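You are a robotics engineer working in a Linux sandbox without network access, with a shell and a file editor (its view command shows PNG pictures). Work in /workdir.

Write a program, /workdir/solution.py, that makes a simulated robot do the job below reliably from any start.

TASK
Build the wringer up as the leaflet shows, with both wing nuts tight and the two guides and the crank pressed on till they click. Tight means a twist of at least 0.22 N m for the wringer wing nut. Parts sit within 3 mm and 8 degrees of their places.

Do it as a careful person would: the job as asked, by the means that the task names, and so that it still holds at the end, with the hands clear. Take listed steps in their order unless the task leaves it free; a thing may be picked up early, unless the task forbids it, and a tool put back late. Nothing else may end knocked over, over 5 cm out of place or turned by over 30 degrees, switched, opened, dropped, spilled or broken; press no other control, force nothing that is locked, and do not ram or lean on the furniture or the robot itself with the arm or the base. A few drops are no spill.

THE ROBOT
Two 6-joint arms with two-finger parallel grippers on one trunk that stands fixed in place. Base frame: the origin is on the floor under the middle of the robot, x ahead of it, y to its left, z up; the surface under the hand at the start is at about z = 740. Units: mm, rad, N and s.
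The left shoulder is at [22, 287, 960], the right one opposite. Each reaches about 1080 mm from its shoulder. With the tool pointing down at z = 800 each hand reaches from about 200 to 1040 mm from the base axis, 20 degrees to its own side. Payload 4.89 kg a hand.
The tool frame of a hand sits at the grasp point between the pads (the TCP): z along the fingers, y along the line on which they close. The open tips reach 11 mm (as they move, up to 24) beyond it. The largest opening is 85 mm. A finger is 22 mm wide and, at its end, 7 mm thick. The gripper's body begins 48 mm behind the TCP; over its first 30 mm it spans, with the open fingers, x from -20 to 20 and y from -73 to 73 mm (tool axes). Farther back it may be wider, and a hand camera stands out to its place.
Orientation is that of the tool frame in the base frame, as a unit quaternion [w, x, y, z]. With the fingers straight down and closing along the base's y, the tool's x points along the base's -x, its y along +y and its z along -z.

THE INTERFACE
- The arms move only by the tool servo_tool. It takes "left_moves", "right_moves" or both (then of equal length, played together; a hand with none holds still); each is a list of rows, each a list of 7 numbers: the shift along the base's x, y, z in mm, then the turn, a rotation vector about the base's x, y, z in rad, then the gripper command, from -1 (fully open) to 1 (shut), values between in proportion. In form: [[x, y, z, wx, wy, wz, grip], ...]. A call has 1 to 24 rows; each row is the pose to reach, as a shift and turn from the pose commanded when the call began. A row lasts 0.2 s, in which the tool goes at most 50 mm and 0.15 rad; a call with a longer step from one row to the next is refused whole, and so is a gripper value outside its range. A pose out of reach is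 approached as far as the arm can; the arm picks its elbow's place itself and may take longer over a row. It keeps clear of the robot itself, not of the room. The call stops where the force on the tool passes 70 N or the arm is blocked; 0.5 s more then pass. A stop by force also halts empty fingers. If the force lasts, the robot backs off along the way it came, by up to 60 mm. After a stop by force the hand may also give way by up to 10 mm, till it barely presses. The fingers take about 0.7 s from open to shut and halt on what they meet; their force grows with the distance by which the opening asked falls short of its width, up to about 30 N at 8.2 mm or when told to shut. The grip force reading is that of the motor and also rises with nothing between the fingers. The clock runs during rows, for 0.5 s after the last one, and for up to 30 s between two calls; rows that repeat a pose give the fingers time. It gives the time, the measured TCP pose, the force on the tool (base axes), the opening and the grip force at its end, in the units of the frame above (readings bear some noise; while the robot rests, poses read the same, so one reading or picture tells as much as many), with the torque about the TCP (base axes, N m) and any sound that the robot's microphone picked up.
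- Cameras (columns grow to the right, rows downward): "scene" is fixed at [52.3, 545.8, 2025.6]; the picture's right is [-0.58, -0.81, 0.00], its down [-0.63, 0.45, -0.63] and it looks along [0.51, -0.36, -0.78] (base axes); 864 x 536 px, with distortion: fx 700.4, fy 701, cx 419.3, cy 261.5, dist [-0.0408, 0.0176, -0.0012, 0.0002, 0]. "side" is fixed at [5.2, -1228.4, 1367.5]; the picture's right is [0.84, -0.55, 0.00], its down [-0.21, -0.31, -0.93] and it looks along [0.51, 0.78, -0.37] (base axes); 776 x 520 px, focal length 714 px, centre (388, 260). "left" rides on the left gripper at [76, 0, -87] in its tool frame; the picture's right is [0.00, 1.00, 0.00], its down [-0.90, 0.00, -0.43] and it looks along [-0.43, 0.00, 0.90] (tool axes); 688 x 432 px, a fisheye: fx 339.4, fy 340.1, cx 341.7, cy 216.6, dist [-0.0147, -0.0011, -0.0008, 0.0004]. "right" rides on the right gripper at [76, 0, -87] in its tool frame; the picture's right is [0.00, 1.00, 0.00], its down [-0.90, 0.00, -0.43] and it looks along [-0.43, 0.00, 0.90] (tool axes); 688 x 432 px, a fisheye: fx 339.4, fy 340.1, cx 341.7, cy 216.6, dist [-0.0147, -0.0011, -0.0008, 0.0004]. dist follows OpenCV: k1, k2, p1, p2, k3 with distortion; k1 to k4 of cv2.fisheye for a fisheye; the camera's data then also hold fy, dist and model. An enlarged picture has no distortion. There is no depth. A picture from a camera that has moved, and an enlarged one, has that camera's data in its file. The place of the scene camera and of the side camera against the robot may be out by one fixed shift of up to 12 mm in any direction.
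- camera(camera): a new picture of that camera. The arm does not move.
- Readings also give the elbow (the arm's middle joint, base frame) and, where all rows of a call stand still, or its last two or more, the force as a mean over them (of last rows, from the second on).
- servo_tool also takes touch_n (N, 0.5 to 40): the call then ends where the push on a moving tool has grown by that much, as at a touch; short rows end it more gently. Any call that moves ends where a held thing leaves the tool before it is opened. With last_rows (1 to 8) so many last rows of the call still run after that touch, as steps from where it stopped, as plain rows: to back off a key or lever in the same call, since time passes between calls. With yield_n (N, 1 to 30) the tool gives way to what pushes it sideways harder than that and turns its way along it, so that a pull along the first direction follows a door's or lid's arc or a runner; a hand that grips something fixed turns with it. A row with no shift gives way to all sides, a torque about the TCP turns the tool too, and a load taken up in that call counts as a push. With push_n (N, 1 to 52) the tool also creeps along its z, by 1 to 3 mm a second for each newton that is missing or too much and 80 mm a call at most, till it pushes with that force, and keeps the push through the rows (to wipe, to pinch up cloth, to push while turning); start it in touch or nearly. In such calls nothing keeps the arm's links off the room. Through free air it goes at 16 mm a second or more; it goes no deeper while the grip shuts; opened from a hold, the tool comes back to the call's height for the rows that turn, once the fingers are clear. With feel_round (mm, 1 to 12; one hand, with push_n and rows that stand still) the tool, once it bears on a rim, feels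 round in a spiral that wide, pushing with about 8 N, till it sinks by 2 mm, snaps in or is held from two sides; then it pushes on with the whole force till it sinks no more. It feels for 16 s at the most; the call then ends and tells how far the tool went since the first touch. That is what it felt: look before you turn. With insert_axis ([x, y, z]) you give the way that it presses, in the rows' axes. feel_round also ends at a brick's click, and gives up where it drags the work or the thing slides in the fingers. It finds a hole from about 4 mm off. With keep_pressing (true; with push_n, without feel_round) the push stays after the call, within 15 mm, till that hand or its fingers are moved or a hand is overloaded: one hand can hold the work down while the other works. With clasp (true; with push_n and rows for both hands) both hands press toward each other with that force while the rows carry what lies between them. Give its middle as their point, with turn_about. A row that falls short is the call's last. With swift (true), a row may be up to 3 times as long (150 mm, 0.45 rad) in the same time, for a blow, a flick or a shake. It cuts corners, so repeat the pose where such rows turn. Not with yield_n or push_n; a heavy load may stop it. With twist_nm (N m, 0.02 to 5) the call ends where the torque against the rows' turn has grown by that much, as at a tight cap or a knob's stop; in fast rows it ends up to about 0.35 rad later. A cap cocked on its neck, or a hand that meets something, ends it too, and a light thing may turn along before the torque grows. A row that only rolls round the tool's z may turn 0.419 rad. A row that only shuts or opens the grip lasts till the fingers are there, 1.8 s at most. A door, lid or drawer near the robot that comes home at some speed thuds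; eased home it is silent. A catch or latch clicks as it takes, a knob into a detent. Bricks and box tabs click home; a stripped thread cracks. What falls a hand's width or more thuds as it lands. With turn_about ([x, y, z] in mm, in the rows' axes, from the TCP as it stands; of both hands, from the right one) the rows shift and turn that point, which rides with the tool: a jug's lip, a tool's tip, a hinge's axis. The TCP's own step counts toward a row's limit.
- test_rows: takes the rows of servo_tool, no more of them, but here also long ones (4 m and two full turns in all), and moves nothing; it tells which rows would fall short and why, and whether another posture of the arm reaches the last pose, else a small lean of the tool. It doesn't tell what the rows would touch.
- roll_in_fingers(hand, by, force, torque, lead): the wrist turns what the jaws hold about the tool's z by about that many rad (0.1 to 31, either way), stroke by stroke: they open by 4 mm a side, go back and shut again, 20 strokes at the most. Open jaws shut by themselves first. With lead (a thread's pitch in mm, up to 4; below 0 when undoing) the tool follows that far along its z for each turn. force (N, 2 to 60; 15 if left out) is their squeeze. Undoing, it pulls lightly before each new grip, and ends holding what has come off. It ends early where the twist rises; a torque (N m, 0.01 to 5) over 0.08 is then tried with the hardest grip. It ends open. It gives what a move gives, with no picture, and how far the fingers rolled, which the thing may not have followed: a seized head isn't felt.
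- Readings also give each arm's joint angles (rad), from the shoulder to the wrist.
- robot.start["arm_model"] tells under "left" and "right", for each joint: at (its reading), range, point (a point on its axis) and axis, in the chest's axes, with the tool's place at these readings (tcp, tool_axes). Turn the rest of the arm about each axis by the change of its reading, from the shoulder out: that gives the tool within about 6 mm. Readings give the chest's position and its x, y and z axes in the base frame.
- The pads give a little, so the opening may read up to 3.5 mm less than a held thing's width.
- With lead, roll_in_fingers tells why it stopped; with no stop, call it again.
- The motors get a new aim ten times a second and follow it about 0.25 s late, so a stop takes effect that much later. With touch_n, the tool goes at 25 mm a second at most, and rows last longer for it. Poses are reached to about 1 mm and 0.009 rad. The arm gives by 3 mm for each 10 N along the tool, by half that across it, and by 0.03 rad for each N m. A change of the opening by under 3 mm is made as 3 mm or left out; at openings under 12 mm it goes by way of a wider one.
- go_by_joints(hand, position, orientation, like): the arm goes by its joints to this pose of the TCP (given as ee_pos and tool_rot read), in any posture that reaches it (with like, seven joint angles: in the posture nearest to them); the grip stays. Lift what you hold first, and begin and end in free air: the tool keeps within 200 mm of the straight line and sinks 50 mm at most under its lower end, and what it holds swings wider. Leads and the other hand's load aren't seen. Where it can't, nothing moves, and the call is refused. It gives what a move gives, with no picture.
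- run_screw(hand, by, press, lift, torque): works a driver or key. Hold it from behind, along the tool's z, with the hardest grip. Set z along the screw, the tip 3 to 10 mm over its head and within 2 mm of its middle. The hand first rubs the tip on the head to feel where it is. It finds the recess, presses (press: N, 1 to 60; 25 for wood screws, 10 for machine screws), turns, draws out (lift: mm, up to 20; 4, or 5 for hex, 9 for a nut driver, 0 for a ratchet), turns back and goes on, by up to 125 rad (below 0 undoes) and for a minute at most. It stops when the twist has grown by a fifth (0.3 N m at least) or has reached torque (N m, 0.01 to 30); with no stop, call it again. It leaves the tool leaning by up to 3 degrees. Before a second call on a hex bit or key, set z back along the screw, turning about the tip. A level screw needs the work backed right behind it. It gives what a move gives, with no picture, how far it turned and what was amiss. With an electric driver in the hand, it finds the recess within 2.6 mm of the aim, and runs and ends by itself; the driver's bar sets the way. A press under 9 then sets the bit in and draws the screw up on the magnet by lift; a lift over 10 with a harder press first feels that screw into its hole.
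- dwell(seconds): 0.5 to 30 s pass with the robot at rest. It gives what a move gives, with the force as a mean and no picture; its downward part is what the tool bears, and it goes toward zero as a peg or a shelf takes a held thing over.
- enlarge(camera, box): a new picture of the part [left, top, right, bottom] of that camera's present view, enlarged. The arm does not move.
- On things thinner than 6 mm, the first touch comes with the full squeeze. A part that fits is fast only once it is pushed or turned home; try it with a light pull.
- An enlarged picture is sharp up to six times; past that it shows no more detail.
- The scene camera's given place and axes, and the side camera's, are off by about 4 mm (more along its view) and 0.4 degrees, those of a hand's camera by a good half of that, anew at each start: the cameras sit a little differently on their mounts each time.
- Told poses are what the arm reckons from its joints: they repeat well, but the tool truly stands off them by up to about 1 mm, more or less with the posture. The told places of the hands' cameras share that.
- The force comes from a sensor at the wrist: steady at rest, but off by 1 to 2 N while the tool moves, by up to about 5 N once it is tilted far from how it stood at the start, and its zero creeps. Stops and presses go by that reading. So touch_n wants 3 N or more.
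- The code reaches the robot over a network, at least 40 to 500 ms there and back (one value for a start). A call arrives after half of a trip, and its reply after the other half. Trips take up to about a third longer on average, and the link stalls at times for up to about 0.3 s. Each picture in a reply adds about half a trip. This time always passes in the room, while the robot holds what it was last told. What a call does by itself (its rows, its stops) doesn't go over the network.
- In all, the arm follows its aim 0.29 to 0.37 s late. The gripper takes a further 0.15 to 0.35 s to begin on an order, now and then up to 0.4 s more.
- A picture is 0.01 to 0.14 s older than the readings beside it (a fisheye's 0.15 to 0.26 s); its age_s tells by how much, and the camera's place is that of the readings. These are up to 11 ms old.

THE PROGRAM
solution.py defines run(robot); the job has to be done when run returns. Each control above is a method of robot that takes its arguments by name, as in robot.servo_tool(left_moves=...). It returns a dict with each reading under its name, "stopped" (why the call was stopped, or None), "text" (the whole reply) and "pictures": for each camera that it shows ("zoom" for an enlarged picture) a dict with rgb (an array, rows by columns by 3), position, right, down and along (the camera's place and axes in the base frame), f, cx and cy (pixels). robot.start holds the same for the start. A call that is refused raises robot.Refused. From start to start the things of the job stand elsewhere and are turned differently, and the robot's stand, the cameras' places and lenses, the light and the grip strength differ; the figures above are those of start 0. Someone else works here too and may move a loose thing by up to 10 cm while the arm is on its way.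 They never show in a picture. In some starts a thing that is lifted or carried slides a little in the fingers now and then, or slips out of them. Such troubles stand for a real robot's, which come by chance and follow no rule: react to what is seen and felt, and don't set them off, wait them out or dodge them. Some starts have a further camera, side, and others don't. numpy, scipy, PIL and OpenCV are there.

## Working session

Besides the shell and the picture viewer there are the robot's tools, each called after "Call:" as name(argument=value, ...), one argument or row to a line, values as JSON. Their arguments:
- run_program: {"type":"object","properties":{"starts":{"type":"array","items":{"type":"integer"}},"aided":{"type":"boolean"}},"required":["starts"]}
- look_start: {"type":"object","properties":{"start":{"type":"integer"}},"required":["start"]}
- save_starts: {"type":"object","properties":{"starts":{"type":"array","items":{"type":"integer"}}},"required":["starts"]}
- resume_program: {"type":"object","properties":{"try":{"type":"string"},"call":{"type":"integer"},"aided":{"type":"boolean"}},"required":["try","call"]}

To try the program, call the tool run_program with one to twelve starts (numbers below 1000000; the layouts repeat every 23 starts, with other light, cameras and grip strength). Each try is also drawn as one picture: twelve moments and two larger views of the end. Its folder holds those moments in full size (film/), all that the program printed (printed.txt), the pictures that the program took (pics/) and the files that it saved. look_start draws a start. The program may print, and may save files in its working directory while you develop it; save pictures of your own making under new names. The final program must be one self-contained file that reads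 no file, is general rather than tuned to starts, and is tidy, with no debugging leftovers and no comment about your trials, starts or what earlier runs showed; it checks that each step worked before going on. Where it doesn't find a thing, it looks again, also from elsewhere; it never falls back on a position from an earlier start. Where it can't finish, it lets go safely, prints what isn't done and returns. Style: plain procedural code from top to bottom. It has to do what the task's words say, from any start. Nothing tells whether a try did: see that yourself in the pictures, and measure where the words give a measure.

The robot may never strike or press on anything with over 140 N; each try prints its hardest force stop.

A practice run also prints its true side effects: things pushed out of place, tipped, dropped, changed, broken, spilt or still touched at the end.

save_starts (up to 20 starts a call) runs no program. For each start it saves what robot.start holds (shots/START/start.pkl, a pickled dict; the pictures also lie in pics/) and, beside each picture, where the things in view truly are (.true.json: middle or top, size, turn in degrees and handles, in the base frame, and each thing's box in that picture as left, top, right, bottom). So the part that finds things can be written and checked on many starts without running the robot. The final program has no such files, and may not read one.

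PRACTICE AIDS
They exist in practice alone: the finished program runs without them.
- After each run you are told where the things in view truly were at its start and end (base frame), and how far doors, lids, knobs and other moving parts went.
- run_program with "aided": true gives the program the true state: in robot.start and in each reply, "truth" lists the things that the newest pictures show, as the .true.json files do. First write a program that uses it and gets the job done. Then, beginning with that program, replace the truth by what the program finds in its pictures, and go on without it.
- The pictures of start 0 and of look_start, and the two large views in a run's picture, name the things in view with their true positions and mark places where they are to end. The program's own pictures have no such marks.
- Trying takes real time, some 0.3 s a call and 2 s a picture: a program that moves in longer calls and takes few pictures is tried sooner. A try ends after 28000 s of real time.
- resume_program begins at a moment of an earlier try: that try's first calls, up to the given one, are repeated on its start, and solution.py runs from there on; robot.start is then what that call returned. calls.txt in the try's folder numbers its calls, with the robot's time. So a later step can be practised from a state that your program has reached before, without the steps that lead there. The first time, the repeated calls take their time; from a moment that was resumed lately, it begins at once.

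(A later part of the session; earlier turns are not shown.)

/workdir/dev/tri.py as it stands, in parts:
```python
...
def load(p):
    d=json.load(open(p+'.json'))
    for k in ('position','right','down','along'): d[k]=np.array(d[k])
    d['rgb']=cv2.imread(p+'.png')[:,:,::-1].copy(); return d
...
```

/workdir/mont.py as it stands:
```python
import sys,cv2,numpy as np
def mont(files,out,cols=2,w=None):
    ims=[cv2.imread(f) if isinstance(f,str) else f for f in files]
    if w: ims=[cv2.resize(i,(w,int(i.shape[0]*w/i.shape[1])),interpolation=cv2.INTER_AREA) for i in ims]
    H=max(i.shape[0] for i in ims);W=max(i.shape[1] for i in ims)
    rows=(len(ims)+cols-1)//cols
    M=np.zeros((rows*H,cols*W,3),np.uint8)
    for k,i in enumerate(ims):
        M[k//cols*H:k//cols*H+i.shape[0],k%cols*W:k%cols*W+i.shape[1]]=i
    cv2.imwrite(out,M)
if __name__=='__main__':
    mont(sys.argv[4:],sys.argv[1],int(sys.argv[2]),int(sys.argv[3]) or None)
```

```bash
cd /workdir && cat dev/src/04_vision.py
```

```text
# ---------------------------------------------------------------- pictures

def picture(arm, shot):
    """An enlarged picture with its pose, and its colours told against those of the table."""
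    u, _, vt = np.linalg.svd(np.c_[shot["right"], shot["down"], shot["along"]])
    told = pose(u @ vt, shot["position"])
    rgb = cv2.GaussianBlur(shot["rgb"][..., :3].astype(np.float32), (0, 0), 1.0)
    r, g, b = np.moveaxis(np.log(rgb + 12), 2, 0)
    tint = np.dstack([(r + g + b) / 3, r - g - 0.45 * (g - b), g - b])
    some = tint[::4, ::4][rgb[::4, ::4].max(2) < 250]
    if arm.table_tint is None:
        yellowish = some[(some[:, 0] > 4.3) & (abs(some[:, 1]) < 0.1) & (some[:, 2] > 0.08)]
        table = np.median(yellowish if len(yellowish) else some, axis=0)
        if len(yellowish) > 0.15 * len(some):
            arm.table_tint = table
    else:
        table = arm.table_tint
    for _ in range(2):
        alike = some[(abs(some - table) < (0.6, 0.045, 0.06)).all(1)]
        if len(alike) > 0.1 * len(some):
            table = np.median(alike, axis=0)
    return Record(told=told, eye=told @ arm.camera_error, f=shot["f"],
                  centre=np.array([shot["cx"], shot["cy"]]) - 0.4, size=np.array(rgb.shape[1::-1]),
                  tint=tint - table, lab=cv2.cvtColor(rgb / 255, cv2.COLOR_RGB2Lab),
                  tool=arm.tool, opening=arm.opening)


def likeness(tint, colour):
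    """How well each pixel fits the colour, from 0 to 1."""
    def over(value, limit, width):
        return np.clip((value - limit) / width + 0.5, 0, 1)

    light, red, yellow = np.moveaxis(tint, -1, 0)
    if colour == GREEN:
        return over(-red, 0.17, 0.2) * over(-yellow, -0.3, 0.1)
    if colour == WOOD:
        return over(yellow + 0.7 * red, 0.09, 0.07) * over(-yellow, -0.38, 0.1) * over(-abs(red - 0.05), -0.09, 0.05)
    if colour == BROWN:
        return over(red - 0.2 * yellow, 0.105, 0.07) * over(-red, -0.45, 0.1) * over(-light, 0.2, 0.2)
    if colour == BRASS:
        return over(yellow + 0.2 * np.maximum(light, 0), 0.28, 0.2)
    if colour == RED:
        return over(red, 0.4, 0.25)
    plain = over(-abs(red), -0.095, 0.06)
    if colour == BLACK:
        grey = over(-yellow, 0.06, 0.06) * over(-light, 0.25, 0.25)
        return plain * np.maximum(grey, over(-light, 1.0, 0.3) * over(-yellow, -0.08, 0.06))
    if colour == STEEL:
        return plain * over(-yellow, 0.08, 0.08) * over(light, -1.1, 0.3)
    if colour == CREAM:
        return plain * over(0.25 * light - yellow, 0.05, 0.08)
    return plain * over(-abs(yellow), -0.09, 0.04) * over(light, -0.9, 0.2)


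def project(pic, points):
    """Pixels of points that are given in the camera's axes."""
    return points[..., :2] / np.maximum(points[..., 2:], 5) * pic.f + pic.centre


def pixels(pic, points):
    return project(pic, apply(inv(pic.eye), points))


def on_level(pic, uv, z):
    """Where the rays of these pixels meet the level z."""
    uv = np.atleast_2d(uv)
    rays = np.c_[(uv - pic.centre) / pic.f, np.ones(len(uv))] @ pic.eye[:3, :3].T
    return pic.eye[:3, 3] + rays * (z - pic.eye[2, 3]) / np.minimum(rays[:, 2:], -1e-3)


def hand_things(tool, opening):
    return [thing("palm", tool)] + [thing("finger", tool @ T) for T in finger_poses(opening)]


def polygons(pic, item):
    """The bodies of a thing as the picture shows them: (colour, polygon), the farthest first."""
    form, T = SHAPES[item.kind], inv(pic.eye) @ item.pose
    bodies = sorted(zip(form.colours, (apply(T, hull) for hull in form.hulls)), key=lambda b: -norm(b[1].mean(0)))
    return [(colour, cv2.convexHull(project(pic, points).astype(np.float32))[:, 0])
            for colour, points in bodies if points[:, 2].max() > 5]


def fill(image, polygon, value):
    cv2.fillConvexPoly(image, np.round(polygon * 16).astype(np.int32), int(value), cv2.LINE_8, 4)


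def covered(pic, items, grow=0):
    """The mask of the pixels that these things cover."""
    mask = np.zeros(pic.size[::-1], np.uint8)
    for item in items:
        for _, polygon in polygons(pic, item):
            fill(mask, polygon, 1)
    return cv2.dilate(mask, np.ones((2 * grow + 1,) * 2)) > 0


def hidden(points, eye, form):
    """Which of the points the shape hides from the eye, all in the shape's axes."""
    rays = unit(eye - points)
    out = np.zeros(len(points), bool)
    near = np.flatnonzero(norm(np.cross(form.middle - points, rays), axis=1) < form.radius)
    for planes in form.planes if len(near) else ():
        slope = rays[near] @ planes[:, :3].T + 1e-9
        t = -(points[near] @ planes[:, :3].T + planes[:, 3] + 0.05) / slope
        leave = np.minimum(np.where(slope > 0, t, 1e9).min(1), norm(eye - points[near], axis=1))
        out[near] |= leave > np.where(slope < 0, t, 0).max(1).clip(0)
    return out


def outline(pic, kind, T, others):
    """The visible outline of a shape at T in the camera's axes: points, pixels, outward normals, colours."""
    form, eye = SHAPES[kind], inv(T)[:3, 3]
    sight = eye - form.points
    i = np.flatnonzero((sight * form.face1).sum(1) * (sight * form.face2).sum(1) < 0)
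    seen = apply(T, form.points[i])
    uv = project(pic, seen)
    i = i[(uv > 4).all(1) & (uv < pic.size - 5).all(1) & (seen[:, 2] > 20)]
    i = i[~hidden(form.points[i], eye, form)]
    for other in others:
        M = inv(other.pose) @ pic.eye
        i = i[~hidden(apply(M @ T, form.points[i]), M[:3, 3], SHAPES[other.kind])]
    points = form.points[i]
    uv = project(pic, apply(T, points))
    normal = unit(project(pic, apply(T, points + 0.1 * form.along[i])) - uv)[:, ::-1] * (1, -1)
    outward = project(pic, apply(T, points + 0.1 * (form.face1[i] + form.face2[i]))) - uv
    return points, uv, normal * np.sign((normal * outward).sum(1))[:, None], form.colour[i]


def find_edges(pic, uv, normal, colours, reach):
    """How far along each normal the body's colour ends, and how clear that edge is."""
    gap = int(np.clip(reach.mean(), 5, 8))
    steps = np.arange(-np.ceil(reach.max()) - gap / 2, np.ceil(reach.max()) + gap / 2 + 0.1, 0.5)
    tint = lab = 0
    for aside in (-1.5, 0, 1.5):
        at = (uv + aside * normal[:, ::-1] * (1, -1))[:, None] + steps[:, None] * normal[:, None]
        at = at.astype(np.float32)
        tint = tint + cv2.remap(pic.tint, at, None, cv2.INTER_LINEAR, borderMode=cv2.BORDER_REPLICATE) / 3
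        lab = lab + cv2.remap(pic.lab, at, None, cv2.INTER_LINEAR, borderMode=cv2.BORDER_REPLICATE) / 3
    like = np.zeros(tint.shape[:2])
    for colour in set(colours):
        like[colours == colour] = likeness(tint[colours == colour], colour)
    slope = norm((lab[:, gap + 2:2 - gap] - lab[:, gap - 2:-gap - 2]) * (0.5, 1, 1), axis=2)
    merit = np.sqrt(slope) * (like[:, :-2 * gap] - like[:, 2 * gap:]).clip(0)
    steps = steps[gap:-gap]
    peak = (slope >= np.roll(slope, 1, 1)) & (slope > np.roll(slope, -1, 1))
    peak[:, [0, -1]] = False
    best = (merit * peak * np.exp(-(steps / reach[:, None]) ** 2)).argmax(1).clip(1, len(steps) - 2)
    row = np.arange(len(uv))
    a, b, c = (slope[row, best + k] for k in (-1, 0, 1))
    offset = steps[best] + 0.25 * ((a - c) / (a + c - 2 * b - 1e-6)).clip(-1, 1)
    return offset, ((merit * peak)[row, best] / 0.7 - 0.2).clip(0, 1)


def adjust(sightings, spread, reaches, start=None):
    """Fits unknowns of the given spread so that outlines fall on the pictures' edges.

    A sighting is (picture, kind, function from the unknowns to the pose in the camera's axes,
    things that may hide it). Gives the unknowns and the share of the outlines that agrees.
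    """
    spread = np.array(spread, float)
    x = np.zeros(len(spread)) if start is None else start.copy()
    agree = [0]
    for reach in reaches:
        normal_matrix, pull, agree = np.eye(len(x)), -x / spread, []
        for pic, kind, placed, others in sightings:
            T = placed(x)
            points, uv, normal, colours = outline(pic, kind, T, others)
            if len(points) < 5:
                continue
            scale = pic.f / apply(T, points)[:, 2]
            span = np.minimum(reach * scale + 2, 60)
            offset, weight = find_edges(pic, uv, normal, colours, span)
            agree += list((weight > 0.2) & (abs(offset) < 1 + 0.5 * scale))
            weight = weight / (1 + (offset / (0.5 * span)) ** 2) / (1.5 + 0.3 * scale)
            J = np.array([((project(pic, apply(placed(x + 1e-3 * step), points)) - uv) * normal).sum(1) * 1e3
                          for step in np.diag(spread)]) * weight
            normal_matrix += J @ J.T
            pull = pull + J @ (offset * weight)
        x += spread * np.linalg.solve(normal_matrix, pull)
    return x, sum(agree) / max(len(agree), 20)


def refine(pics, item, others, spread, reaches=(4, 3, 2, 1.2, 0.7, 0.5), axes=np.eye(4)):
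    """The pose near the thing's that fits the pictures best. The spread is along the given axes."""
    about = pose(axes[:3, :3], middle(item))
    rest = inv(about) @ item.pose
    sightings = [(pic, item.kind, lambda x, M=inv(pic.eye) @ about: M @ motion(x) @ rest,
                  others + hand_things(pic.tool, pic.opening)) for pic in pics]
    x, agree = adjust(sightings, spread, reaches)
    return about @ motion(x) @ rest, agree


def blind_mask(pic, others):
    return covered(pic, others + hand_things(pic.tool, pic.opening), 2)


def colour_match(pic, item, blind):
    """The share of the thing that is in plain view, and the share of that which has its colours."""
    labels = np.zeros(pic.size[::-1], np.uint8)
    whole = np.zeros((400, 400), np.uint8)
    for colour, polygon in polygons(pic, item):
        fill(labels, polygon, colour)
        fill(whole, (polygon - pic.size / 2) / pic.size * 200 + 199.5, 1)
    free = (labels > 0) & ~blind
    if free.sum() < 30:
        return 0, 0
    good = sum(likeness(pic.tint[free & (labels == c)], c).sum() for c in set(SHAPES[item.kind].colours))
    return free.sum() / (labels > 0).sum() * whole[100:300, 100:300].sum() / whole.sum(), good / free.sum()


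def match_poses(pic, kind, guesses, reach, blind):
    """Slides each guess over the picture by up to reach mm. Gives (score, pose), the best first."""
    form = SHAPES[kind]
    centre = apply(guesses[0], form.middle)
    cell = np.clip(form.radius / 24, 1, max(2.5, form.radius / 60))
    zoom = min(1, apply(inv(pic.eye), centre)[2] / pic.f / cell)
    slack = int(reach / cell) + 2
    drawn = [[(c, (p + 0.5) * zoom - 0.5) for c, p in polygons(pic, thing(kind, T))] for T in guesses]
    every = np.vstack([p for bodies in drawn for _, p in bodies]).clip(-pic.size * zoom, 2 * pic.size * zoom)
    low = np.floor(every.min(0)) - 5
    size = (every.max(0) + 6 - low).astype(int)
    crop = np.c_[np.eye(2), slack - low]

    def shrunk(image):
        small = cv2.resize(image.astype(np.float32), None, fx=zoom, fy=zoom, interpolation=cv2.INTER_AREA)
        return cv2.warpAffine(small, crop, tuple(size + 2 * slack), flags=cv2.INTER_NEAREST)

    free = shrunk(~blind)
    like = {colour: shrunk(likeness(pic.tint, colour) * ~blind) for colour in set(form.colours)}
    found = []
    for T, bodies in zip(guesses, drawn):
        labels = np.zeros(size[::-1], np.uint8)
        for colour, polygon in bodies:
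            fill(labels, polygon - low, colour)
        inside = (labels > 0).astype(np.float32)
        score = -0.7 * cv2.matchTemplate(free, inside, cv2.TM_CCORR)
        for colour in like:
            body = (labels == colour).astype(np.float32)
            rim = cv2.dilate(body, np.ones((7, 7))) * (1 - inside)
            score += cv2.matchTemplate(like[colour], 1.7 * body - 0.7 * rim, cv2.TM_CCORR)
        _, top, _, at = cv2.minMaxLoc(score)
        old = apply(T, form.middle)
        new = on_level(pic, pixels(pic, old) + (np.array(at) - slack) / zoom, old[2])[0]
        found.append((top / max(inside.sum(), 1), shift(*(new - old)) @ T))
    return sorted(found, key=lambda entry: -entry[0])


def recognise(pic, kinds, uv, reach, others):
    """The thing of one of these kinds that rests on the table near the pixel, with its score."""
    blind = blind_mask(pic, [other for other in others if other.kind != "rack"])
    best = (0, None)
    for kind in kinds:
        form, found = SHAPES[kind], []
        for rest, yaws, doubt in RESTS[kind]:
            height = world.table_z + apply(rest, form.middle)[2]
            x, y, _ = on_level(pic, uv, height)[0]
            guesses = [shift(x, y, world.table_z) @ turn("z", yaw) @ rest for yaw in yaws]
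            found += [(score - doubt, doubt, T) for score, T in match_poses(pic, kind, guesses, reach, blind)[:3]]
        found.sort(key=lambda entry: -entry[0])
        for score, doubt, T in found[:5]:
            if score > max(0.15, found[0][0] - 0.2):
                T = match_poses(pic, kind, [T], reach / 2, blind)[0][1]
                wide = max(3, form.radius / 12)
                T, agree = refine([pic], thing(kind, T), others, ON_TABLE, (wide, wide, wide / 2, 1.5, 1, 0.6))
                share, match = colour_match(pic, thing(kind, T), blind)
                score = (agree + match) / 2 * min(1, share / 0.7) - doubt
                if score > best[0]:
                    best = (score, thing(kind, T))
    return best


def patches(pic, colour, known, least):
    """Middles and half sizes (pixels) of the patches of a colour on the table that no known thing explains."""
    table = np.zeros(pic.size[::-1], np.uint8)
    rows, columns = np.indices(table[::4, ::4].shape) * 4
    under = on_level(pic, np.c_[columns.ravel(), rows.ravel()], world.table_z)[:, :2]
    inside = ((under > world.table[0]) & (under < world.table[1])).all(1).reshape(rows.shape)
    table = cv2.resize(inside.astype(np.uint8), tuple(pic.size), interpolation=cv2.INTER_NEAREST)
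    mask = table & (likeness(pic.tint, colour) > 0.5) & ~known
    mask = cv2.morphologyEx(cv2.morphologyEx(mask, cv2.MORPH_OPEN, np.ones((3, 3))), cv2.MORPH_CLOSE, np.ones((5, 5)))
    found = []
    for left, top, width, height, area in cv2.connectedComponentsWithStats(mask)[2][1:]:
        uv = np.array([left + width / 2, top + height / 2])
        scale = pic.f / apply(inv(pic.eye), on_level(pic, uv, world.table_z))[0, 2]
        if area / scale ** 2 > least:
            found.append((area / scale ** 2, uv, max(width, height) / 2 / scale))
    return sorted(found, key=lambda entry: -entry[0])
```

```bash
cd /workdir && cat dev/tl.py && cat dev/c2.py && cat dev/lib0.py && cat dev/e3.py
```

```text
import sys,json,glob,os
sys.path.insert(0,'/workdir')
from mont import mont
exec(''.join(open(f).read() for f in sorted(glob.glob('/workdir/dev/src/*.py'))))
np.set_printoptions(precision=2,suppress=True,linewidth=200)
KIND={'drip trough':'trough','forked axle block':'axle block','cream driven roller':'cream roller','red top roller':'red roller','pale pressure block':'pressure block','steel coil spring':'spring','green top yoke':'yoke','beech feed board':'feed board','wringer wing nut':'wing nut','black cloth guide':'guide','wringer crank':'crank'}
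def true_pose(t):
    k=KIND[t['name']];T=shift(*t['centre'])@turn('z',t['yaw'])
    if k=='wing nut': T=T@turn('x',90)
    if k=='guide': T=T@turn('y',94)
    if k=='crank': T=T@turn('x',86)
    if 'roller' in k: T=shift(*t['centre'])@turn('x',90)
    return k,T@shift(*-SHAPES[k].middle)
def raw(p):
    d=json.load(open(p+'.json'))
    for k in ('position','right','down','along'): d[k]=np.array(d[k])
    d['rgb']=cv2.imread(p+'.png')[:,:,::-1].copy(); return d
def fake_arm(name): return Record(name=name,table_tint=None,camera_error=np.eye(4))
def loadpic(p,arm):
    d=raw(p);q=d[arm.name+'_tool_rot'];arm.tool=pose(Rotation.from_quat(q[1:]+q[:1]).as_matrix(),d[arm.name+'_ee_pos']);arm.opening=d[arm.name+'_opening']
    pic=picture(arm,d);pic.rgb=d['rgb'];return pic
def overlay(pic,items,others=[],text=''):
    im=pic.rgb[:,:,::-1].copy()
    for it in items:
        P,uv,n,c=outline(pic,it.kind,inv(pic.eye)@it.pose,others+(hand_things(pic.tool,pic.opening) if it.kind!='pad' else []))
        if len(P)<3: continue
        o,w=find_edges(pic,uv,n,c,np.full(len(P),4.))
        for a,b in zip(uv,w): cv2.circle(im,(int(a[0]*8),int(a[1]*8)),10,(255,255,0) if b>.2 else (0,0,255),-1,cv2.LINE_AA,3)
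    cv2.putText(im,text,(5,30),0,1,(255,255,255),2);return im
def classes(pic):
    cols=np.array([(150,200,200),(0,160,0),(0,128,255),(40,60,140),(0,0,0),(0,255,255),(255,150,0),(0,0,255),(255,255,255),(255,0,255)],np.uint8)
    return cols[np.argmax([likeness(pic.tint,c)*(.9 if c in(STEEL,CREAM) else 1) for c in range(9)]+[np.full(pic.tint.shape[:2],.3)],0)]
from tl import *
import time,pickle
world.table_z=740;ims=[];cal={}
for D in sorted(glob.glob('../runs/005_start*/')):
    tr=json.load(open(D+'truth.json'));arms={h:fake_arm(h) for h in('left','right')}
    S=[loadpic(D+f's{k}',arms['right' if k<3 else 'left']) for k in range(6)]
    ims.append(classes(S[3 if D.endswith(('10/','t8/')) else 2]))
    y=tr[4]['centre'][1];world.table=np.array([[580,y-980],[1190,y+380]])
    t0=time.time()
    c=[(abs(uv[0]-344),k,uv) for k,p in enumerate(S) for a,uv,r in patches(p,GREEN,blind_mask(p,[]),25000)]
    _,k,uv=min(c,key=lambda a:a[0]);sc,fr=recognise(S[k],['frame'],uv,120,[])
    c=[(a,k,uv) for k,p in enumerate(S) for a,uv,r in patches(p,STEEL,blind_mask(p,[fr]),20000)]
    _,k,uv=max(c,key=lambda a:a[0]);s2,lf=recognise(S[k],['leaflet'],uv,250,[fr])
    print(D[-8:],round(sc,2),fr.pose[:3,3],np.degrees(fr.pose[1,0]).round(2),round(s2,2),lf and lf.pose[:3,3],lf and np.degrees(lf.pose[1,0]).round(1),round(time.time()-t0,1))
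    for h,arm in arms.items():
        C=[loadpic(D+f'c{h}{j}',arm) for j in range(4)]
        sight=[(p,'frame',lambda x,p=p,j=j:inv(p.told@motion(x[:6])@motion(x[12+6*j:18+6*j]))@fr.pose@motion(x[6:12]),hand_things(p.tool,p.opening)) for j,p in enumerate(C)]
        x,ag=adjust(sight,[1.5]*3+[.004]*3+[8,8,2,.0005,.0005,.05]+([.2]*3+[.0004]*3)*4,(6,4,3,2,1,.6,.5))
        arm.camera_error=motion(x[:6]);cal[D,h]=(arm.camera_error,fr.pose@motion(x[6:12]),lf)
        o=[]
        for j in range(3):
            p=loadpic(D+f'g{h}{j}',arm)
            xx,a2=adjust([(p,'pad',lambda x,s=s:inv(p.eye)@p.tool@shift(*x[:3])@finger_poses(p.opening)[s],[]) for s in (0,1)],[3,3,3],(3,2,1,.5,.3))
            o+=[xx,round(a2,2)]
        print('  ',h[0],round(ag,2),x[:3],x[3:6]*1000,cal[D,h][1][:3,3],*o)
im=overlay(p,[thing('pad',p.tool@shift(*xx)@T) for T in finger_poses(p.opening)]);ims.append(cv2.resize(im[180:460,20:300],(688,688)))
mont(ims,'../pics/m1.png',4,440);pickle.dump(cal,open('cal.pkl','wb'))
import numpy as np, cv2, pickle, json
from scipy.spatial.transform import Rotation as Rot
np.set_printoptions(precision=2,suppress=True,linewidth=200)
S={}
def init(robot):
    S['robot']=robot; S['r']=dict(robot.start)
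def call(name,**k):
    r=getattr(S['robot'],name)(**k)
    S['r'].update({a:b for a,b in r.items()})
    return r
def pos(h): return np.array(S['r'][h+'_ee_pos'],float)
def rot(h):
    q=S['r'][h+'_tool_rot']; return Rot.from_quat([q[1],q[2],q[3],q[0]]).as_matrix()
G={'left':-1,'right':-1}
def Rz(a): return Rot.from_euler('z',a,degrees=True).as_matrix()
def Ry(a): return Rot.from_euler('y',a,degrees=True).as_matrix()
def Rx(a): return Rot.from_euler('x',a,degrees=True).as_matrix()
DOWN=np.diag([-1.,1,-1])
def move(h,p,R=None,g=None,step=45,astep=0.14,hold=0,**k):
    if g is not None: G[h]=g
    if R is None: R=rot(h)
    d=np.array(p,float)-pos(h); w=Rot.from_matrix(R@rot(h).T).as_rotvec()
    n=int(max(1,np.ceil(np.linalg.norm(d)/step),np.ceil(np.linalg.norm(w)/astep)))
    i=0
    while i<n:
        m=min(24-hold,n-i)
        rows=[[*(d*j/n),*(w*j/n),G[h]] for j in range(1,m+1)]
        i+=m
        if i==n: rows+=[rows[-1]]*hold
        r=call('servo_tool',**{h+'_moves':[[float(x) for x in a] for a in rows]},**k)
        if r['stopped']: print('STOP',r['stopped']); break
    return r
def grip(h,g):
    G[h]=g
    return call('servo_tool',**{h+'_moves':[[0,0,0,0,0,0,g]]})
CP=np.array([76,0,-87.]); CA=np.array([-0.4305,0,0.9026])
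def look_pose(target,R,dist):
    return np.array(target,float)-R@(CP+CA*dist)
def project(pic,P):
    d=np.atleast_2d(P)-pic['position']
    x,y,z=d@pic['right'],d@pic['down'],d@pic['along']
    if pic.get('model')=='fisheye':
        r=np.hypot(x,y)+1e-9; t=np.arctan2(r,z); k=pic['dist']
        td=t*(1+k[0]*t**2+k[1]*t**4+k[2]*t**6+k[3]*t**8)
        u,v=x/r*td,y/r*td
    else: u,v=x/z,y/z
    return np.c_[pic['cx']+pic['f']*u,pic['cy']+pic.get('fy',pic['f'])*v]
def zoom(cam,z,c=(344,216),size=(688,432)):
    w,h=size[0]/z/2,size[1]/z/2
    cx=min(max(c[0],w),size[0]-w); cy=min(max(c[1],h),size[1]-h)
    return call('enlarge',camera=cam,box=[int(round(v)) for v in (cx-w,cy-h,cx+w,cy+h)])['pictures']['zoom']
def save(name,pic):
    cv2.imwrite(name+'.png',pic['rgb'][:,:,::-1])
    json.dump({**{k:np.asarray(v).tolist() for k,v in pic.items() if k!='rgb'},**{h+k:np.asarray(S['r'][h+k]).tolist() for h in ('left','right') for k in ('_ee_pos','_tool_rot','_opening','_joint angles')}},open(name+'.json','w'))
def zoomat(h,P,rad):
    R=rot(h); c=pos(h)+R@CP
    pic=dict(S['robot'].start['pictures'][h]); pic.update(position=c,right=R@[0,1,0],along=R@CA,down=np.cross(R@CA,R@[0,1,0]))
    u=project(pic,P)[0]; s=max(57,340*np.arctan(rad/np.linalg.norm(np.array(P)-c)))
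    b=[max(0,u[0]-s),max(0,u[1]-s),min(688,u[0]+s),min(432,u[1]+s)]
    return call('enlarge',camera=h,box=[int(round(v)) for v in b])['pictures']['zoom']
def run(robot):
    init(robot)
    T=robot.start['truth']; json.dump(T,open('truth.json','w'))
    fy=[t for t in T if t['name'].startswith('red')][0]['centre'][1]-330
    ys=np.array([-600,-300,0,300,600,850])
    for h,sg in (('right',-1),('left',1)):
        o='left' if sg<0 else 'right'
        move(o,[450,-sg*600,1130],DOWN)
        for k,y in enumerate(ys):
            if (y<=0)!=(sg<0): continue
            move(h,[740,y,1140],DOWN,hold=1)
            save(f's{k}',call('enlarge',camera=h,box=[124,0,564,432])['pictures']['zoom'])
            for i,t in enumerate(T):
                if np.argmin(abs(ys-t['centre'][1]))==k: save(f'p{i}',zoomat(h,t['centre'],max(t['size'])*.6+20))
        move(h,[740,fy+(-330 if sg<0 else 130),1140],DOWN)
        for j,g in enumerate((0.3,-0.3,-1)):
            grip(h,g); save(f'g{h}{j}',call('enlarge',camera=h,box=[164,150,524,432])['pictures']['zoom'])
        F=np.array([850,fy,820.]); B=np.array([60,sg*420,0.]); az=np.degrees(np.arctan2(*(F-B)[1::-1]))
        for j,(yaw,tilt) in enumerate(((0,0),(50,10),(-50,10),(0,30))):
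            R=Rz(az+yaw)@Ry(-tilt)@DOWN; p=look_pose(F,R,430)
            d=np.linalg.norm((p-B)[:2]); p[:2]=B[:2]+(p-B)[:2]*min(1,790/d)
            move(h,p,R,hold=1); save(f'c{h}{j}',zoomat(h,F,190))
    if abs(T[0]['centre'][0]-661)<1:
        h='left'; move(h,[700,300,1050],DOWN); rng=np.random.default_rng(0)
        def cp():
            p=call('enlarge',camera=h,box=[300,200,400,300])['pictures']['zoom']; return Rot.from_matrix(np.c_[p['right'],p['down'],p['along']])
        W=np.array([2,2,3,.025,.025,.04])
        call('servo_tool',left_moves=[list(W)+[-1],[0]*6+[-1]]); p0=pos(h);R0=cp();c=np.zeros(3)
        for i in range(8):
            d=rng.normal(size=3)*20;c+=d
            call('servo_tool',left_moves=[list(d*j/6)+[0,0,0,-1] for j in range(1,7)])
            a=(pos(h)-p0-c,(cp()*R0.inv()).as_rotvec()*1000)
            call('servo_tool',left_moves=[list(W)+[-1],[0]*6+[-1]])
            print(*a,'wiggled',pos(h)-p0-c,(cp()*R0.inv()).as_rotvec()*1000)
```

View /workdir/start0/pics/000_scene.png

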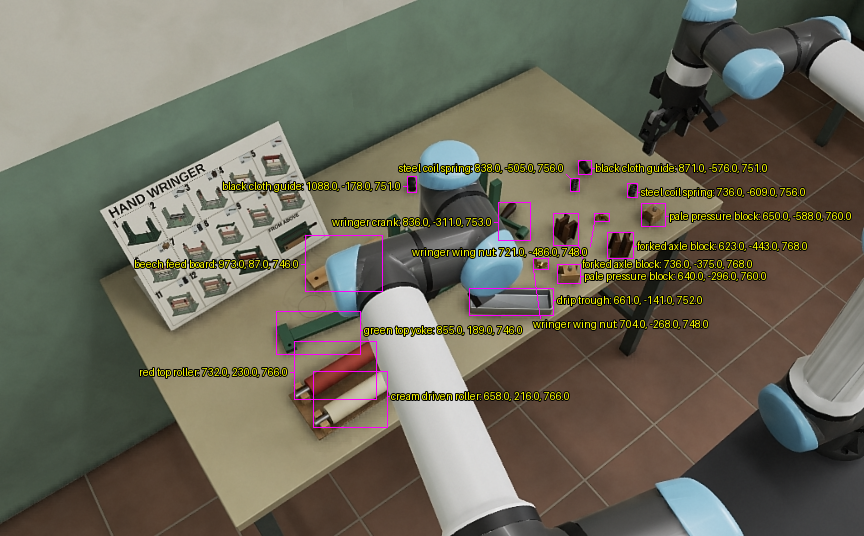

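```bash
cd /workdir && ls runs runs/005_start23 runs/004_start0 | head -150; cat runs/005_start23/truth.json | python3 -c "
import json,sys
for t in json.load(sys.stdin): print(t['name'],t['centre'],t['size'],t['yaw'])"; cat runs/005_start23/s0.json
```

```text
runs:
002_start0
003_start0
004_start0
005_start10
005_start11
005_start14
005_start17
005_start23
005_start8

runs/004_start0:
boa0.json
boa0.png
boa1.json
boa1.png
boa2.json
boa2.png
calls.txt
f0.json
f0.png
f0l.json
f0l.png
f0r.json
f0r.png
f1.json
f1.png
f1l.json
f1l.png
f1r.json
f1r.png
f2.json
f2.png
f2l.json
f2l.png
f2r.json
f2r.png
f3.json
f3.png
f3l.json
f3l.png
f3r.json
f3r.png
f4.json
f4.png
f4l.json
f4l.png
f4r.json
f4r.png
f5.json
f5.png
f5l.json
f5l.png
f5r.json
f5r.png
f6.json
f6.png
f6l.json
f6l.png
f6r.json
f6r.png
f7.json
f7.png
f7l.json
f7l.png
f7r.json
f7r.png
film
film.png
g0.json
g0.png
g2.json
g2.png
g5.json
g5.png
gs0.json
gs0.png
gs2.json
gs2.png
gs5.json
gs5.png
gs6.json
gs6.png
gs7.json
gs7.png
pics
printed.txt
rol0.json
rol0.png
rol0e.json
rol0e.png
rol1.json
rol1.png
rol1e.json
rol1e.png
rol2.json
rol2.png
rol2e.json
rol2e.png
solution.py
yok0.json
yok0.png
yok1.json
yok1.png
yok2.json
yok2.png

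runs/005_start23:
calls.txt
cleft0.json
cleft0.png
cleft1.json
cleft1.png
cleft2.json
cleft2.png
cleft3.json
cleft3.png
cright0.json
cright0.png
cright1.json
cright1.png
cright2.json
cright2.png
cright3.json
cright3.png
film
film.png
gleft0.json
gleft0.png
gleft1.json
gleft1.png
gleft2.json
gleft2.png
gright0.json
gright0.png
gright1.json
gright1.png
gright2.json
gright2.png
p0.json
p0.png
p1.json
p1.png
p10.json
p10.png
p11.json
p11.png
p12.json
p12.png
p13.json
drip trough [661.0, -141.0, 752.0] [180.0, 55.0, 24.0] -128.0
forked axle block [623.0, -443.0, 768.0] [32.0, 43.0, 57.0] -36.0
forked axle block [736.0, -375.0, 768.0] [32.0, 43.0, 57.0] -90.0
cream driven roller [658.0, 216.0, 766.0] [40.0, 40.0, 293.0] 180.0
red top roller [732.0, 230.0, 766.0] [40.0, 40.0, 266.0] 0.0
pale pressure block [650.0, -588.0, 760.0] [32.0, 43.0, 41.0] 0.0
pale pressure block [640.0, -296.0, 760.0] [32.0, 43.0, 41.0] 146.0
steel coil spring [838.0, -505.0, 756.0] [19.0, 19.0, 32.0] -66.0
steel coil spring [736.0, -609.0, 756.0] [19.0, 19.0, 32.0] 119.0
green top yoke [855.0, 189.0, 746.0] [262.0, 68.0, 12.0] -100.0
beech feed board [973.0, 87.0, 746.0] [206.0, 42.0, 12.0] -90.0
wringer wing nut [721.0, -486.0, 748.0] [34.0, 16.0, 19.0] -129.0
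wringer wing nut [704.0, -268.0, 748.0] [34.0, 16.0, 19.0] 29.0
black cloth guide [1088.0, -178.0, 751.0] [22.0, 22.0, 33.0] 150.0
black cloth guide [871.0, -576.0, 751.0] [22.0, 22.0, 33.0] 166.0
wringer crank [836.0, -311.0, 753.0] [90.0, 24.0, 80.0] 17.0
{"position": [663.4, -600.5, 1226.5], "right": [0.0006, 1.0, -0.0009], "down": [0.902, -0.0001, 0.4317], "along": [0.4317, -0.0011, -0.9021], "f": 366.3, "cx": 338.5, "cy": 345.2, "age_s": 0.23, "left_ee_pos": [450.3, 599.2, 1130.6], "left_tool_rot": [0.0, 0.0, 1.0, 0.0], "left_opening": 85.2, "left_joint angles": [-0.747, -0.199, 0.0, 1.78, 1.581, 1.571, -0.747], "right_ee_pos": [739.8, -599.6, 1139.8], "right_tool_rot": [0.0, -0.001, 1.0, 0.0], "right_opening": 85.2, "right_joint angles": [-0.45, 0.492, 0.0, 0.956, 1.45, 1.571, -0.452]}
```

```bash
cd /workdir && ls pics runs/002_start0 runs/003_start0 | tr '\n' ' '; python3 mont.py pics/m1.png 3 520 runs/005_start23/s{1,2,3,4}.png runs/005_start23/cright{0,1}.png
```

```text
pics: a1.png a2.png a3.png a4.png a5.png a6.png a7.png a8.png m1.png m2.png  runs/002_start0: calls.txt film film.png pics printed.txt solution.py  runs/003_start0: calls.txt film film.png leaf.json leaf.png leaf_0_0.json leaf_0_0.png leaf_0_1.json leaf_0_1.png leaf_0_2.json leaf_0_2.png leaf_0_3.json leaf_0_3.png leaf_1_0.json leaf_1_0.png leaf_1_1.json leaf_1_1.png leaf_1_2.json leaf_1_2.png leaf_1_3.json leaf_1_3.png leaf_2_0.json leaf_2_0.png leaf_2_1.json leaf_2_1.png leaf_2_2.json leaf_2_2.png leaf_2_3.json leaf_2_3.png leaf_3_0.json leaf_3_0.png leaf_3_1.json leaf_3_1.png leaf_3_2.json leaf_3_2.png leaf_3_3.json leaf_3_3.png leaf_4_0.json leaf_4_0.png leaf_4_1.json leaf_4_1.png leaf_4_2.json leaf_4_2.png leaf_4_3.json leaf_4_3.png p0_0.json p0_0.png p0_1.json p0_1.png p11_0.json p11_0.png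 p11_1.json p11_1.png p12_0.json p12_0.png p12_1.json p12_1.png p14_0.json p14_0.png p14_1.json p14_1.png p15_0.json p15_0.png p15_1.json p15_1.png p1_0.json p1_0.png p1_1.json p1_1.png p2_0.json p2_0.png p2_1.json p2_1.png p5_0.json p5_0.png p5_1.json p5_1.png p6_0.json p6_0.png p6_1.json p6_1.png p7_0.json p7_0.png p7_1.json p7_1.png p8_0.json p8_0.png p8_1.json p8_1.png pics printed.txt solution.py 
```

View /workdir/pics/m1.png

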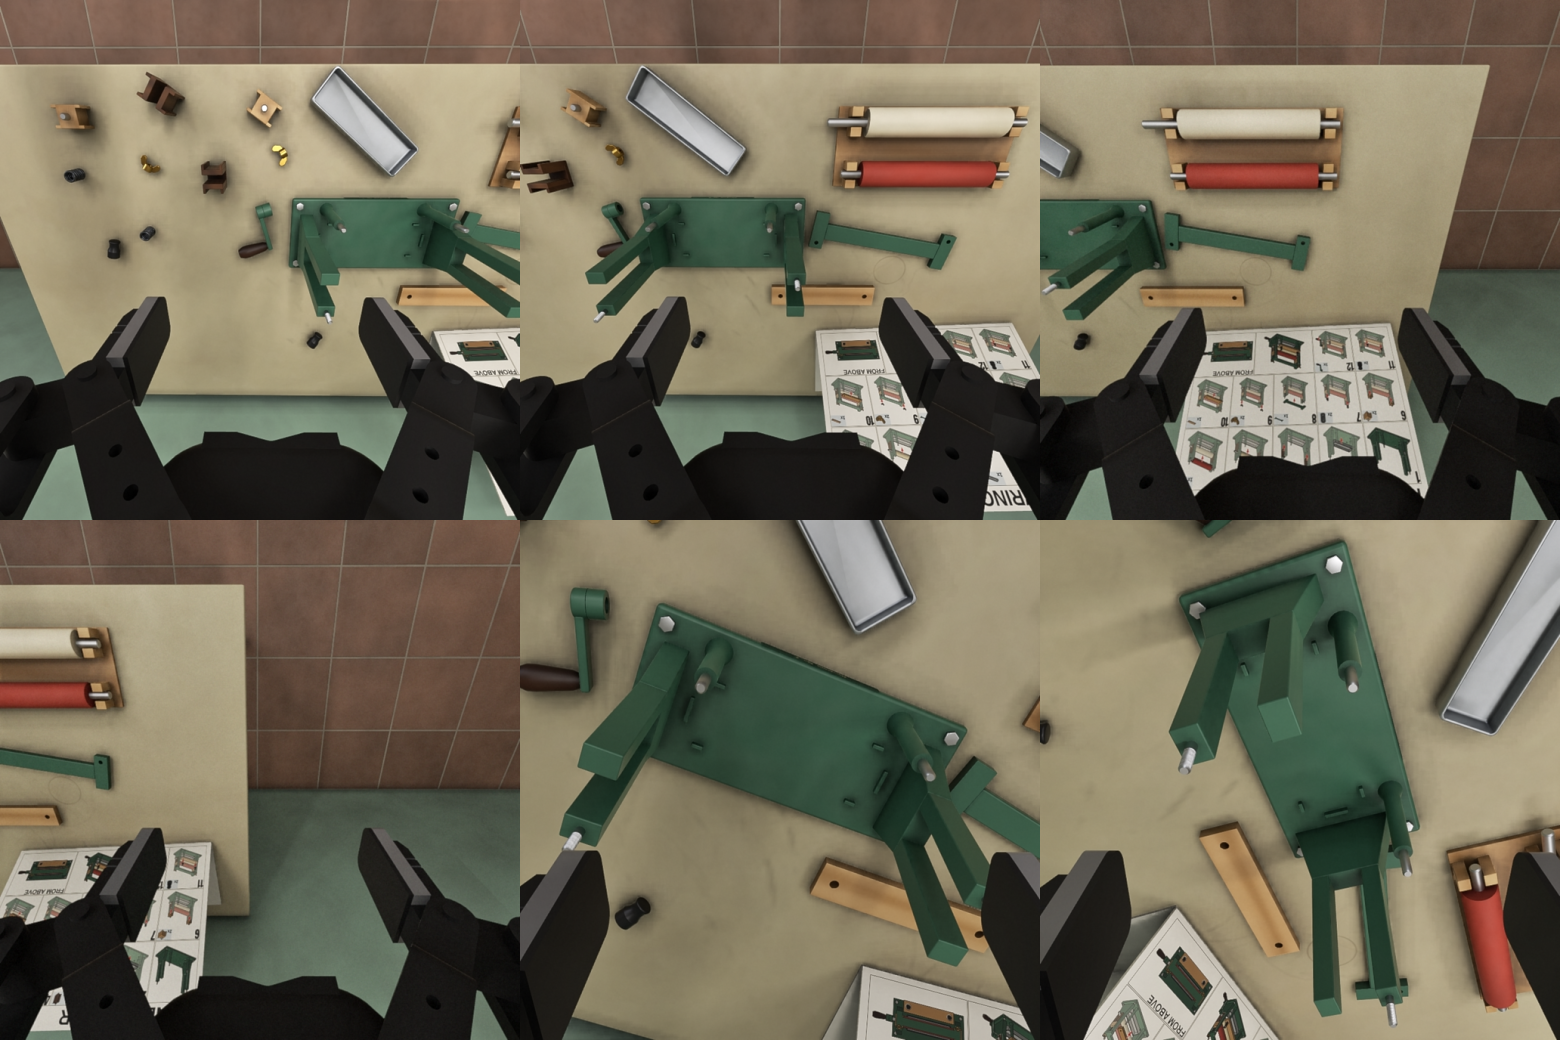

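```bash
cd /workdir && python3 mont.py pics/m1.png 4 420 runs/003_start0/leaf_{1_0,2_0,3_0,0_1,3_1,4_1,0_2,1_2,2_2,3_2,4_2}.png runs/003_start0/leaf.png
```

```text
(no output)
```

View /workdir/pics/m1.png

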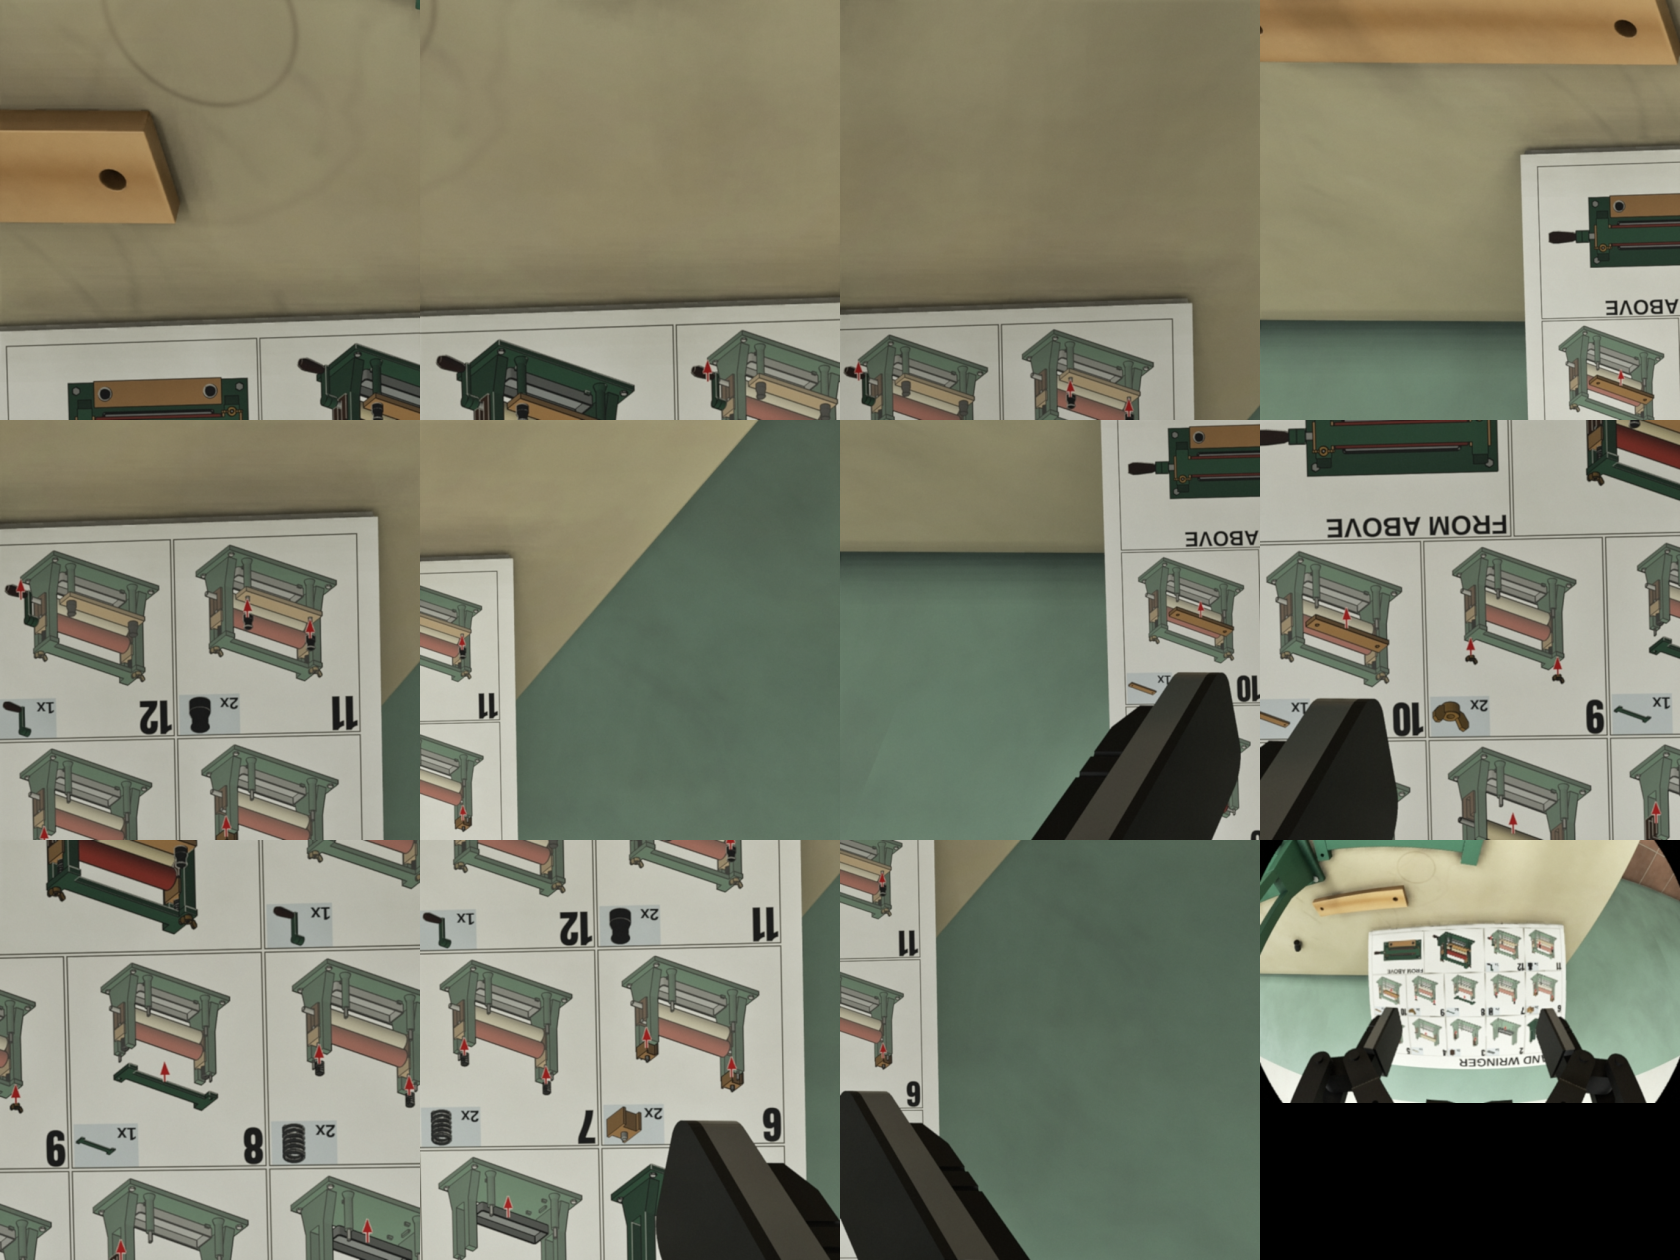

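```bash
cd /workdir && python3 -c "
import pickle,numpy as np,json,glob
np.set_printoptions(precision=3,suppress=True)
s=pickle.load(open('shots/0/start.pkl','rb'))
print(s.keys())
m=s['arm_model']
for h in m:
  print(h,m[h] if not isinstance(m[h],dict) else '')
  if isinstance(m[h],dict):
    for k,v in m[h].items():
      if isinstance(v,list) and isinstance(v[0],dict):
        for j in v: print('  ',j)
      else: print('  ',k,v)
for i in range(20):
  s=pickle.load(open(f'shots/{i}/start.pkl','rb'))
  print(i,s['left_ee_pos'],s['right_ee_pos'],s['chest position'],list(s['pictures']))
"; ls shots/0 shots/0/pics
```

```text
dict_keys(['stopped', 'text', 'time_s', 'left_ee_pos', 'left_tool_rot', 'left_ft_force', 'left_ft_torque', 'left_opening', 'left_grip_force', 'left_joint angles', 'left_elbow', 'right_ee_pos', 'right_tool_rot', 'right_ft_force', 'right_ft_torque', 'right_opening', 'right_grip_force', 'right_joint angles', 'right_elbow', 'chest position', 'chest axes', 'pictures', 'arm_model'])
left 
   at [0.27663, 0.10926, 0.0, 1.47498, 1.58546, 1.57062, 0.27646]
   range [[-2.96706, 2.96706], [-1.65806, 1.95477], [0.0, 0.0], [0.03491, 2.86234], [-1.15192, 4.76475], [-2.96706, 2.96706], [-3.05433, 3.05433]]
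   point [[60.0, 420.0, 0.0], [22.3, 287.2, 0.0], [22.3, 287.2, 0.0], [102.7, 400.6, 422.5], [479.7, 293.5, 417.2], [445.0, 171.4, 417.2], [541.3, 144.0, 317.3]]
   axis [[0.0, 0.0, -1.0], [0.2732, 0.962, 0.0], [0.0, 0.0, 0.0], [0.2732, 0.962, 0.0], [-0.2732, -0.962, 0.0], [0.962, -0.2732, 0.0011], [-0.001, 0.0006, 1.0]]
   slides [False, False, False, False, False, False, False]
   tcp [541.5, 143.9, 175.2]
   tool_axes [[-1.0, 0.0002, -0.001], [0.0002, 1.0, -0.0006], [0.001, -0.0006, -1.0]]
right 
   at [-0.26756, 0.06144, 0.0, 1.56329, 1.62577, 1.57115, -0.26878]
   range [[-2.96706, 2.96706], [-1.65806, 1.95477], [0.0, 0.0], [0.03491, 2.86234], [-1.15192, 4.76475], [-2.96706, 2.96706], [-3.05433, 3.05433]]
   point [[60.0, -420.0, 0.0], [96.5, -286.9, 0.0], [96.5, -286.9, 0.0], [87.1, -420.2, 424.2], [464.6, -523.6, 403.0], [498.1, -401.1, 403.0], [594.6, -427.6, 303.1]]
   axis [[0.0, 0.0, 1.0], [0.2643, 0.9644, 0.0], [0.0, 0.0, 0.0], [0.2643, 0.9644, 0.0], [-0.2643, -0.9644, 0.0], [-0.9644, 0.2643, -0.0009], [0.0008, -0.0006, -1.0]]
   slides [False, False, False, False, False, False, False]
   tcp [594.8, -427.7, 161.1]
   tool_axes [[-1.0, -0.0012, -0.0008], [-0.0012, 1.0, -0.0006], [0.0008, -0.0006, -1.0]]
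0 [541.6, 143.9, 1135.1] [594.8, -427.7, 1121.3] [0.0, 0.0, 960.0] ['scene', 'right', 'left', 'side']
1 [461.9, 108.2, 1191.5] [463.6, -314.8, 1117.1] [-0.1, -0.1, 960.0] ['scene', 'right', 'left', 'side']
2 [533.0, 283.3, 1149.6] [456.8, -127.8, 1187.4] [0.0, -0.0, 959.8] ['scene', 'right', 'left', 'side']
3 [474.4, 21.4, 1157.5] [600.1, -482.1, 1160.6] [-0.1, 0.0, 960.0] ['scene', 'right', 'left', 'side']
4 [513.9, 223.7, 1134.1] [543.3, -137.3, 1133.6] [-0.1, 0.0, 960.0] ['scene', 'right', 'left', 'side']
5 [471.4, 53.4, 1179.4] [612.1, -419.5, 1164.4] [-0.0, -0.1, 960.1] ['scene', 'right', 'left', 'side']
6 [472.2, 46.1, 1168.2] [532.5, -338.8, 1192.1] [0.0, -0.0, 959.9] ['scene', 'right', 'left', 'side']
7 [498.0, 257.3, 1151.2] [515.4, -220.3, 1181.7] [-0.0, 0.0, 959.9] ['scene', 'right', 'left', 'side']
8 [526.1, 584.5, 1185.0] [387.9, -17.7, 1181.0] [0.0, -0.1, 960.1] ['scene', 'right', 'left', 'side']
9 [522.8, 202.7, 1157.9] [573.7, -243.9, 1125.1] [-0.1, -0.0, 959.9] ['scene', 'right', 'left', 'side']
10 [546.9, 295.7, 1094.9] [516.8, -216.4, 1128.1] [0.1, -0.0, 959.8] ['scene', 'right', 'left', 'side']
11 [554.2, 211.0, 1095.6] [506.7, -239.3, 1186.3] [-0.1, 0.0, 960.1] ['scene', 'right', 'left', 'side']
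12 [468.2, 76.1, 1146.8] [633.9, -320.8, 1096.2] [-0.1, 0.1, 960.1] ['scene', 'right', 'left', 'side']
13 [539.3, 152.3, 1161.1] [448.3, -336.9, 1145.2] [0.1, 0.1, 960.1] ['scene', 'right', 'left', 'side']
14 [529.9, 182.3, 1171.0] [517.6, -296.8, 1086.3] [0.1, 0.0, 960.0] ['scene', 'right', 'left', 'side']
15 [544.3, 132.8, 1119.2] [471.0, -303.0, 1136.6] [-0.1, -0.1, 960.1] ['scene', 'right', 'left', 'side']
16 [535.7, 164.9, 1089.4] [630.7, -350.5, 1128.1] [-0.0, -0.1, 959.9] ['scene', 'right', 'left', 'side']
17 [547.9, 119.5, 1135.2] [539.1, -392.4, 1088.1] [-0.2, 0.1, 960.0] ['scene', 'right', 'left', 'side']
18 [503.8, 245.8, 1124.2] [532.1, -176.5, 1157.7] [0.1, -0.2, 960.1] ['scene', 'right', 'left', 'side']
19 [531.3, 177.4, 1157.3] [495.5, -262.1, 1191.2] [0.0, -0.0, 960.1] ['scene', 'right', 'left', 'side']
shots/0:
pics
start.pkl

shots/0/pics:
000_left.json
000_left.png
000_left.true.json
000_right.json
000_right.png
000_right.true.json
000_scene.json
000_scene.png
000_scene.true.json
000_side.json
000_side.png
000_side.true.json
```

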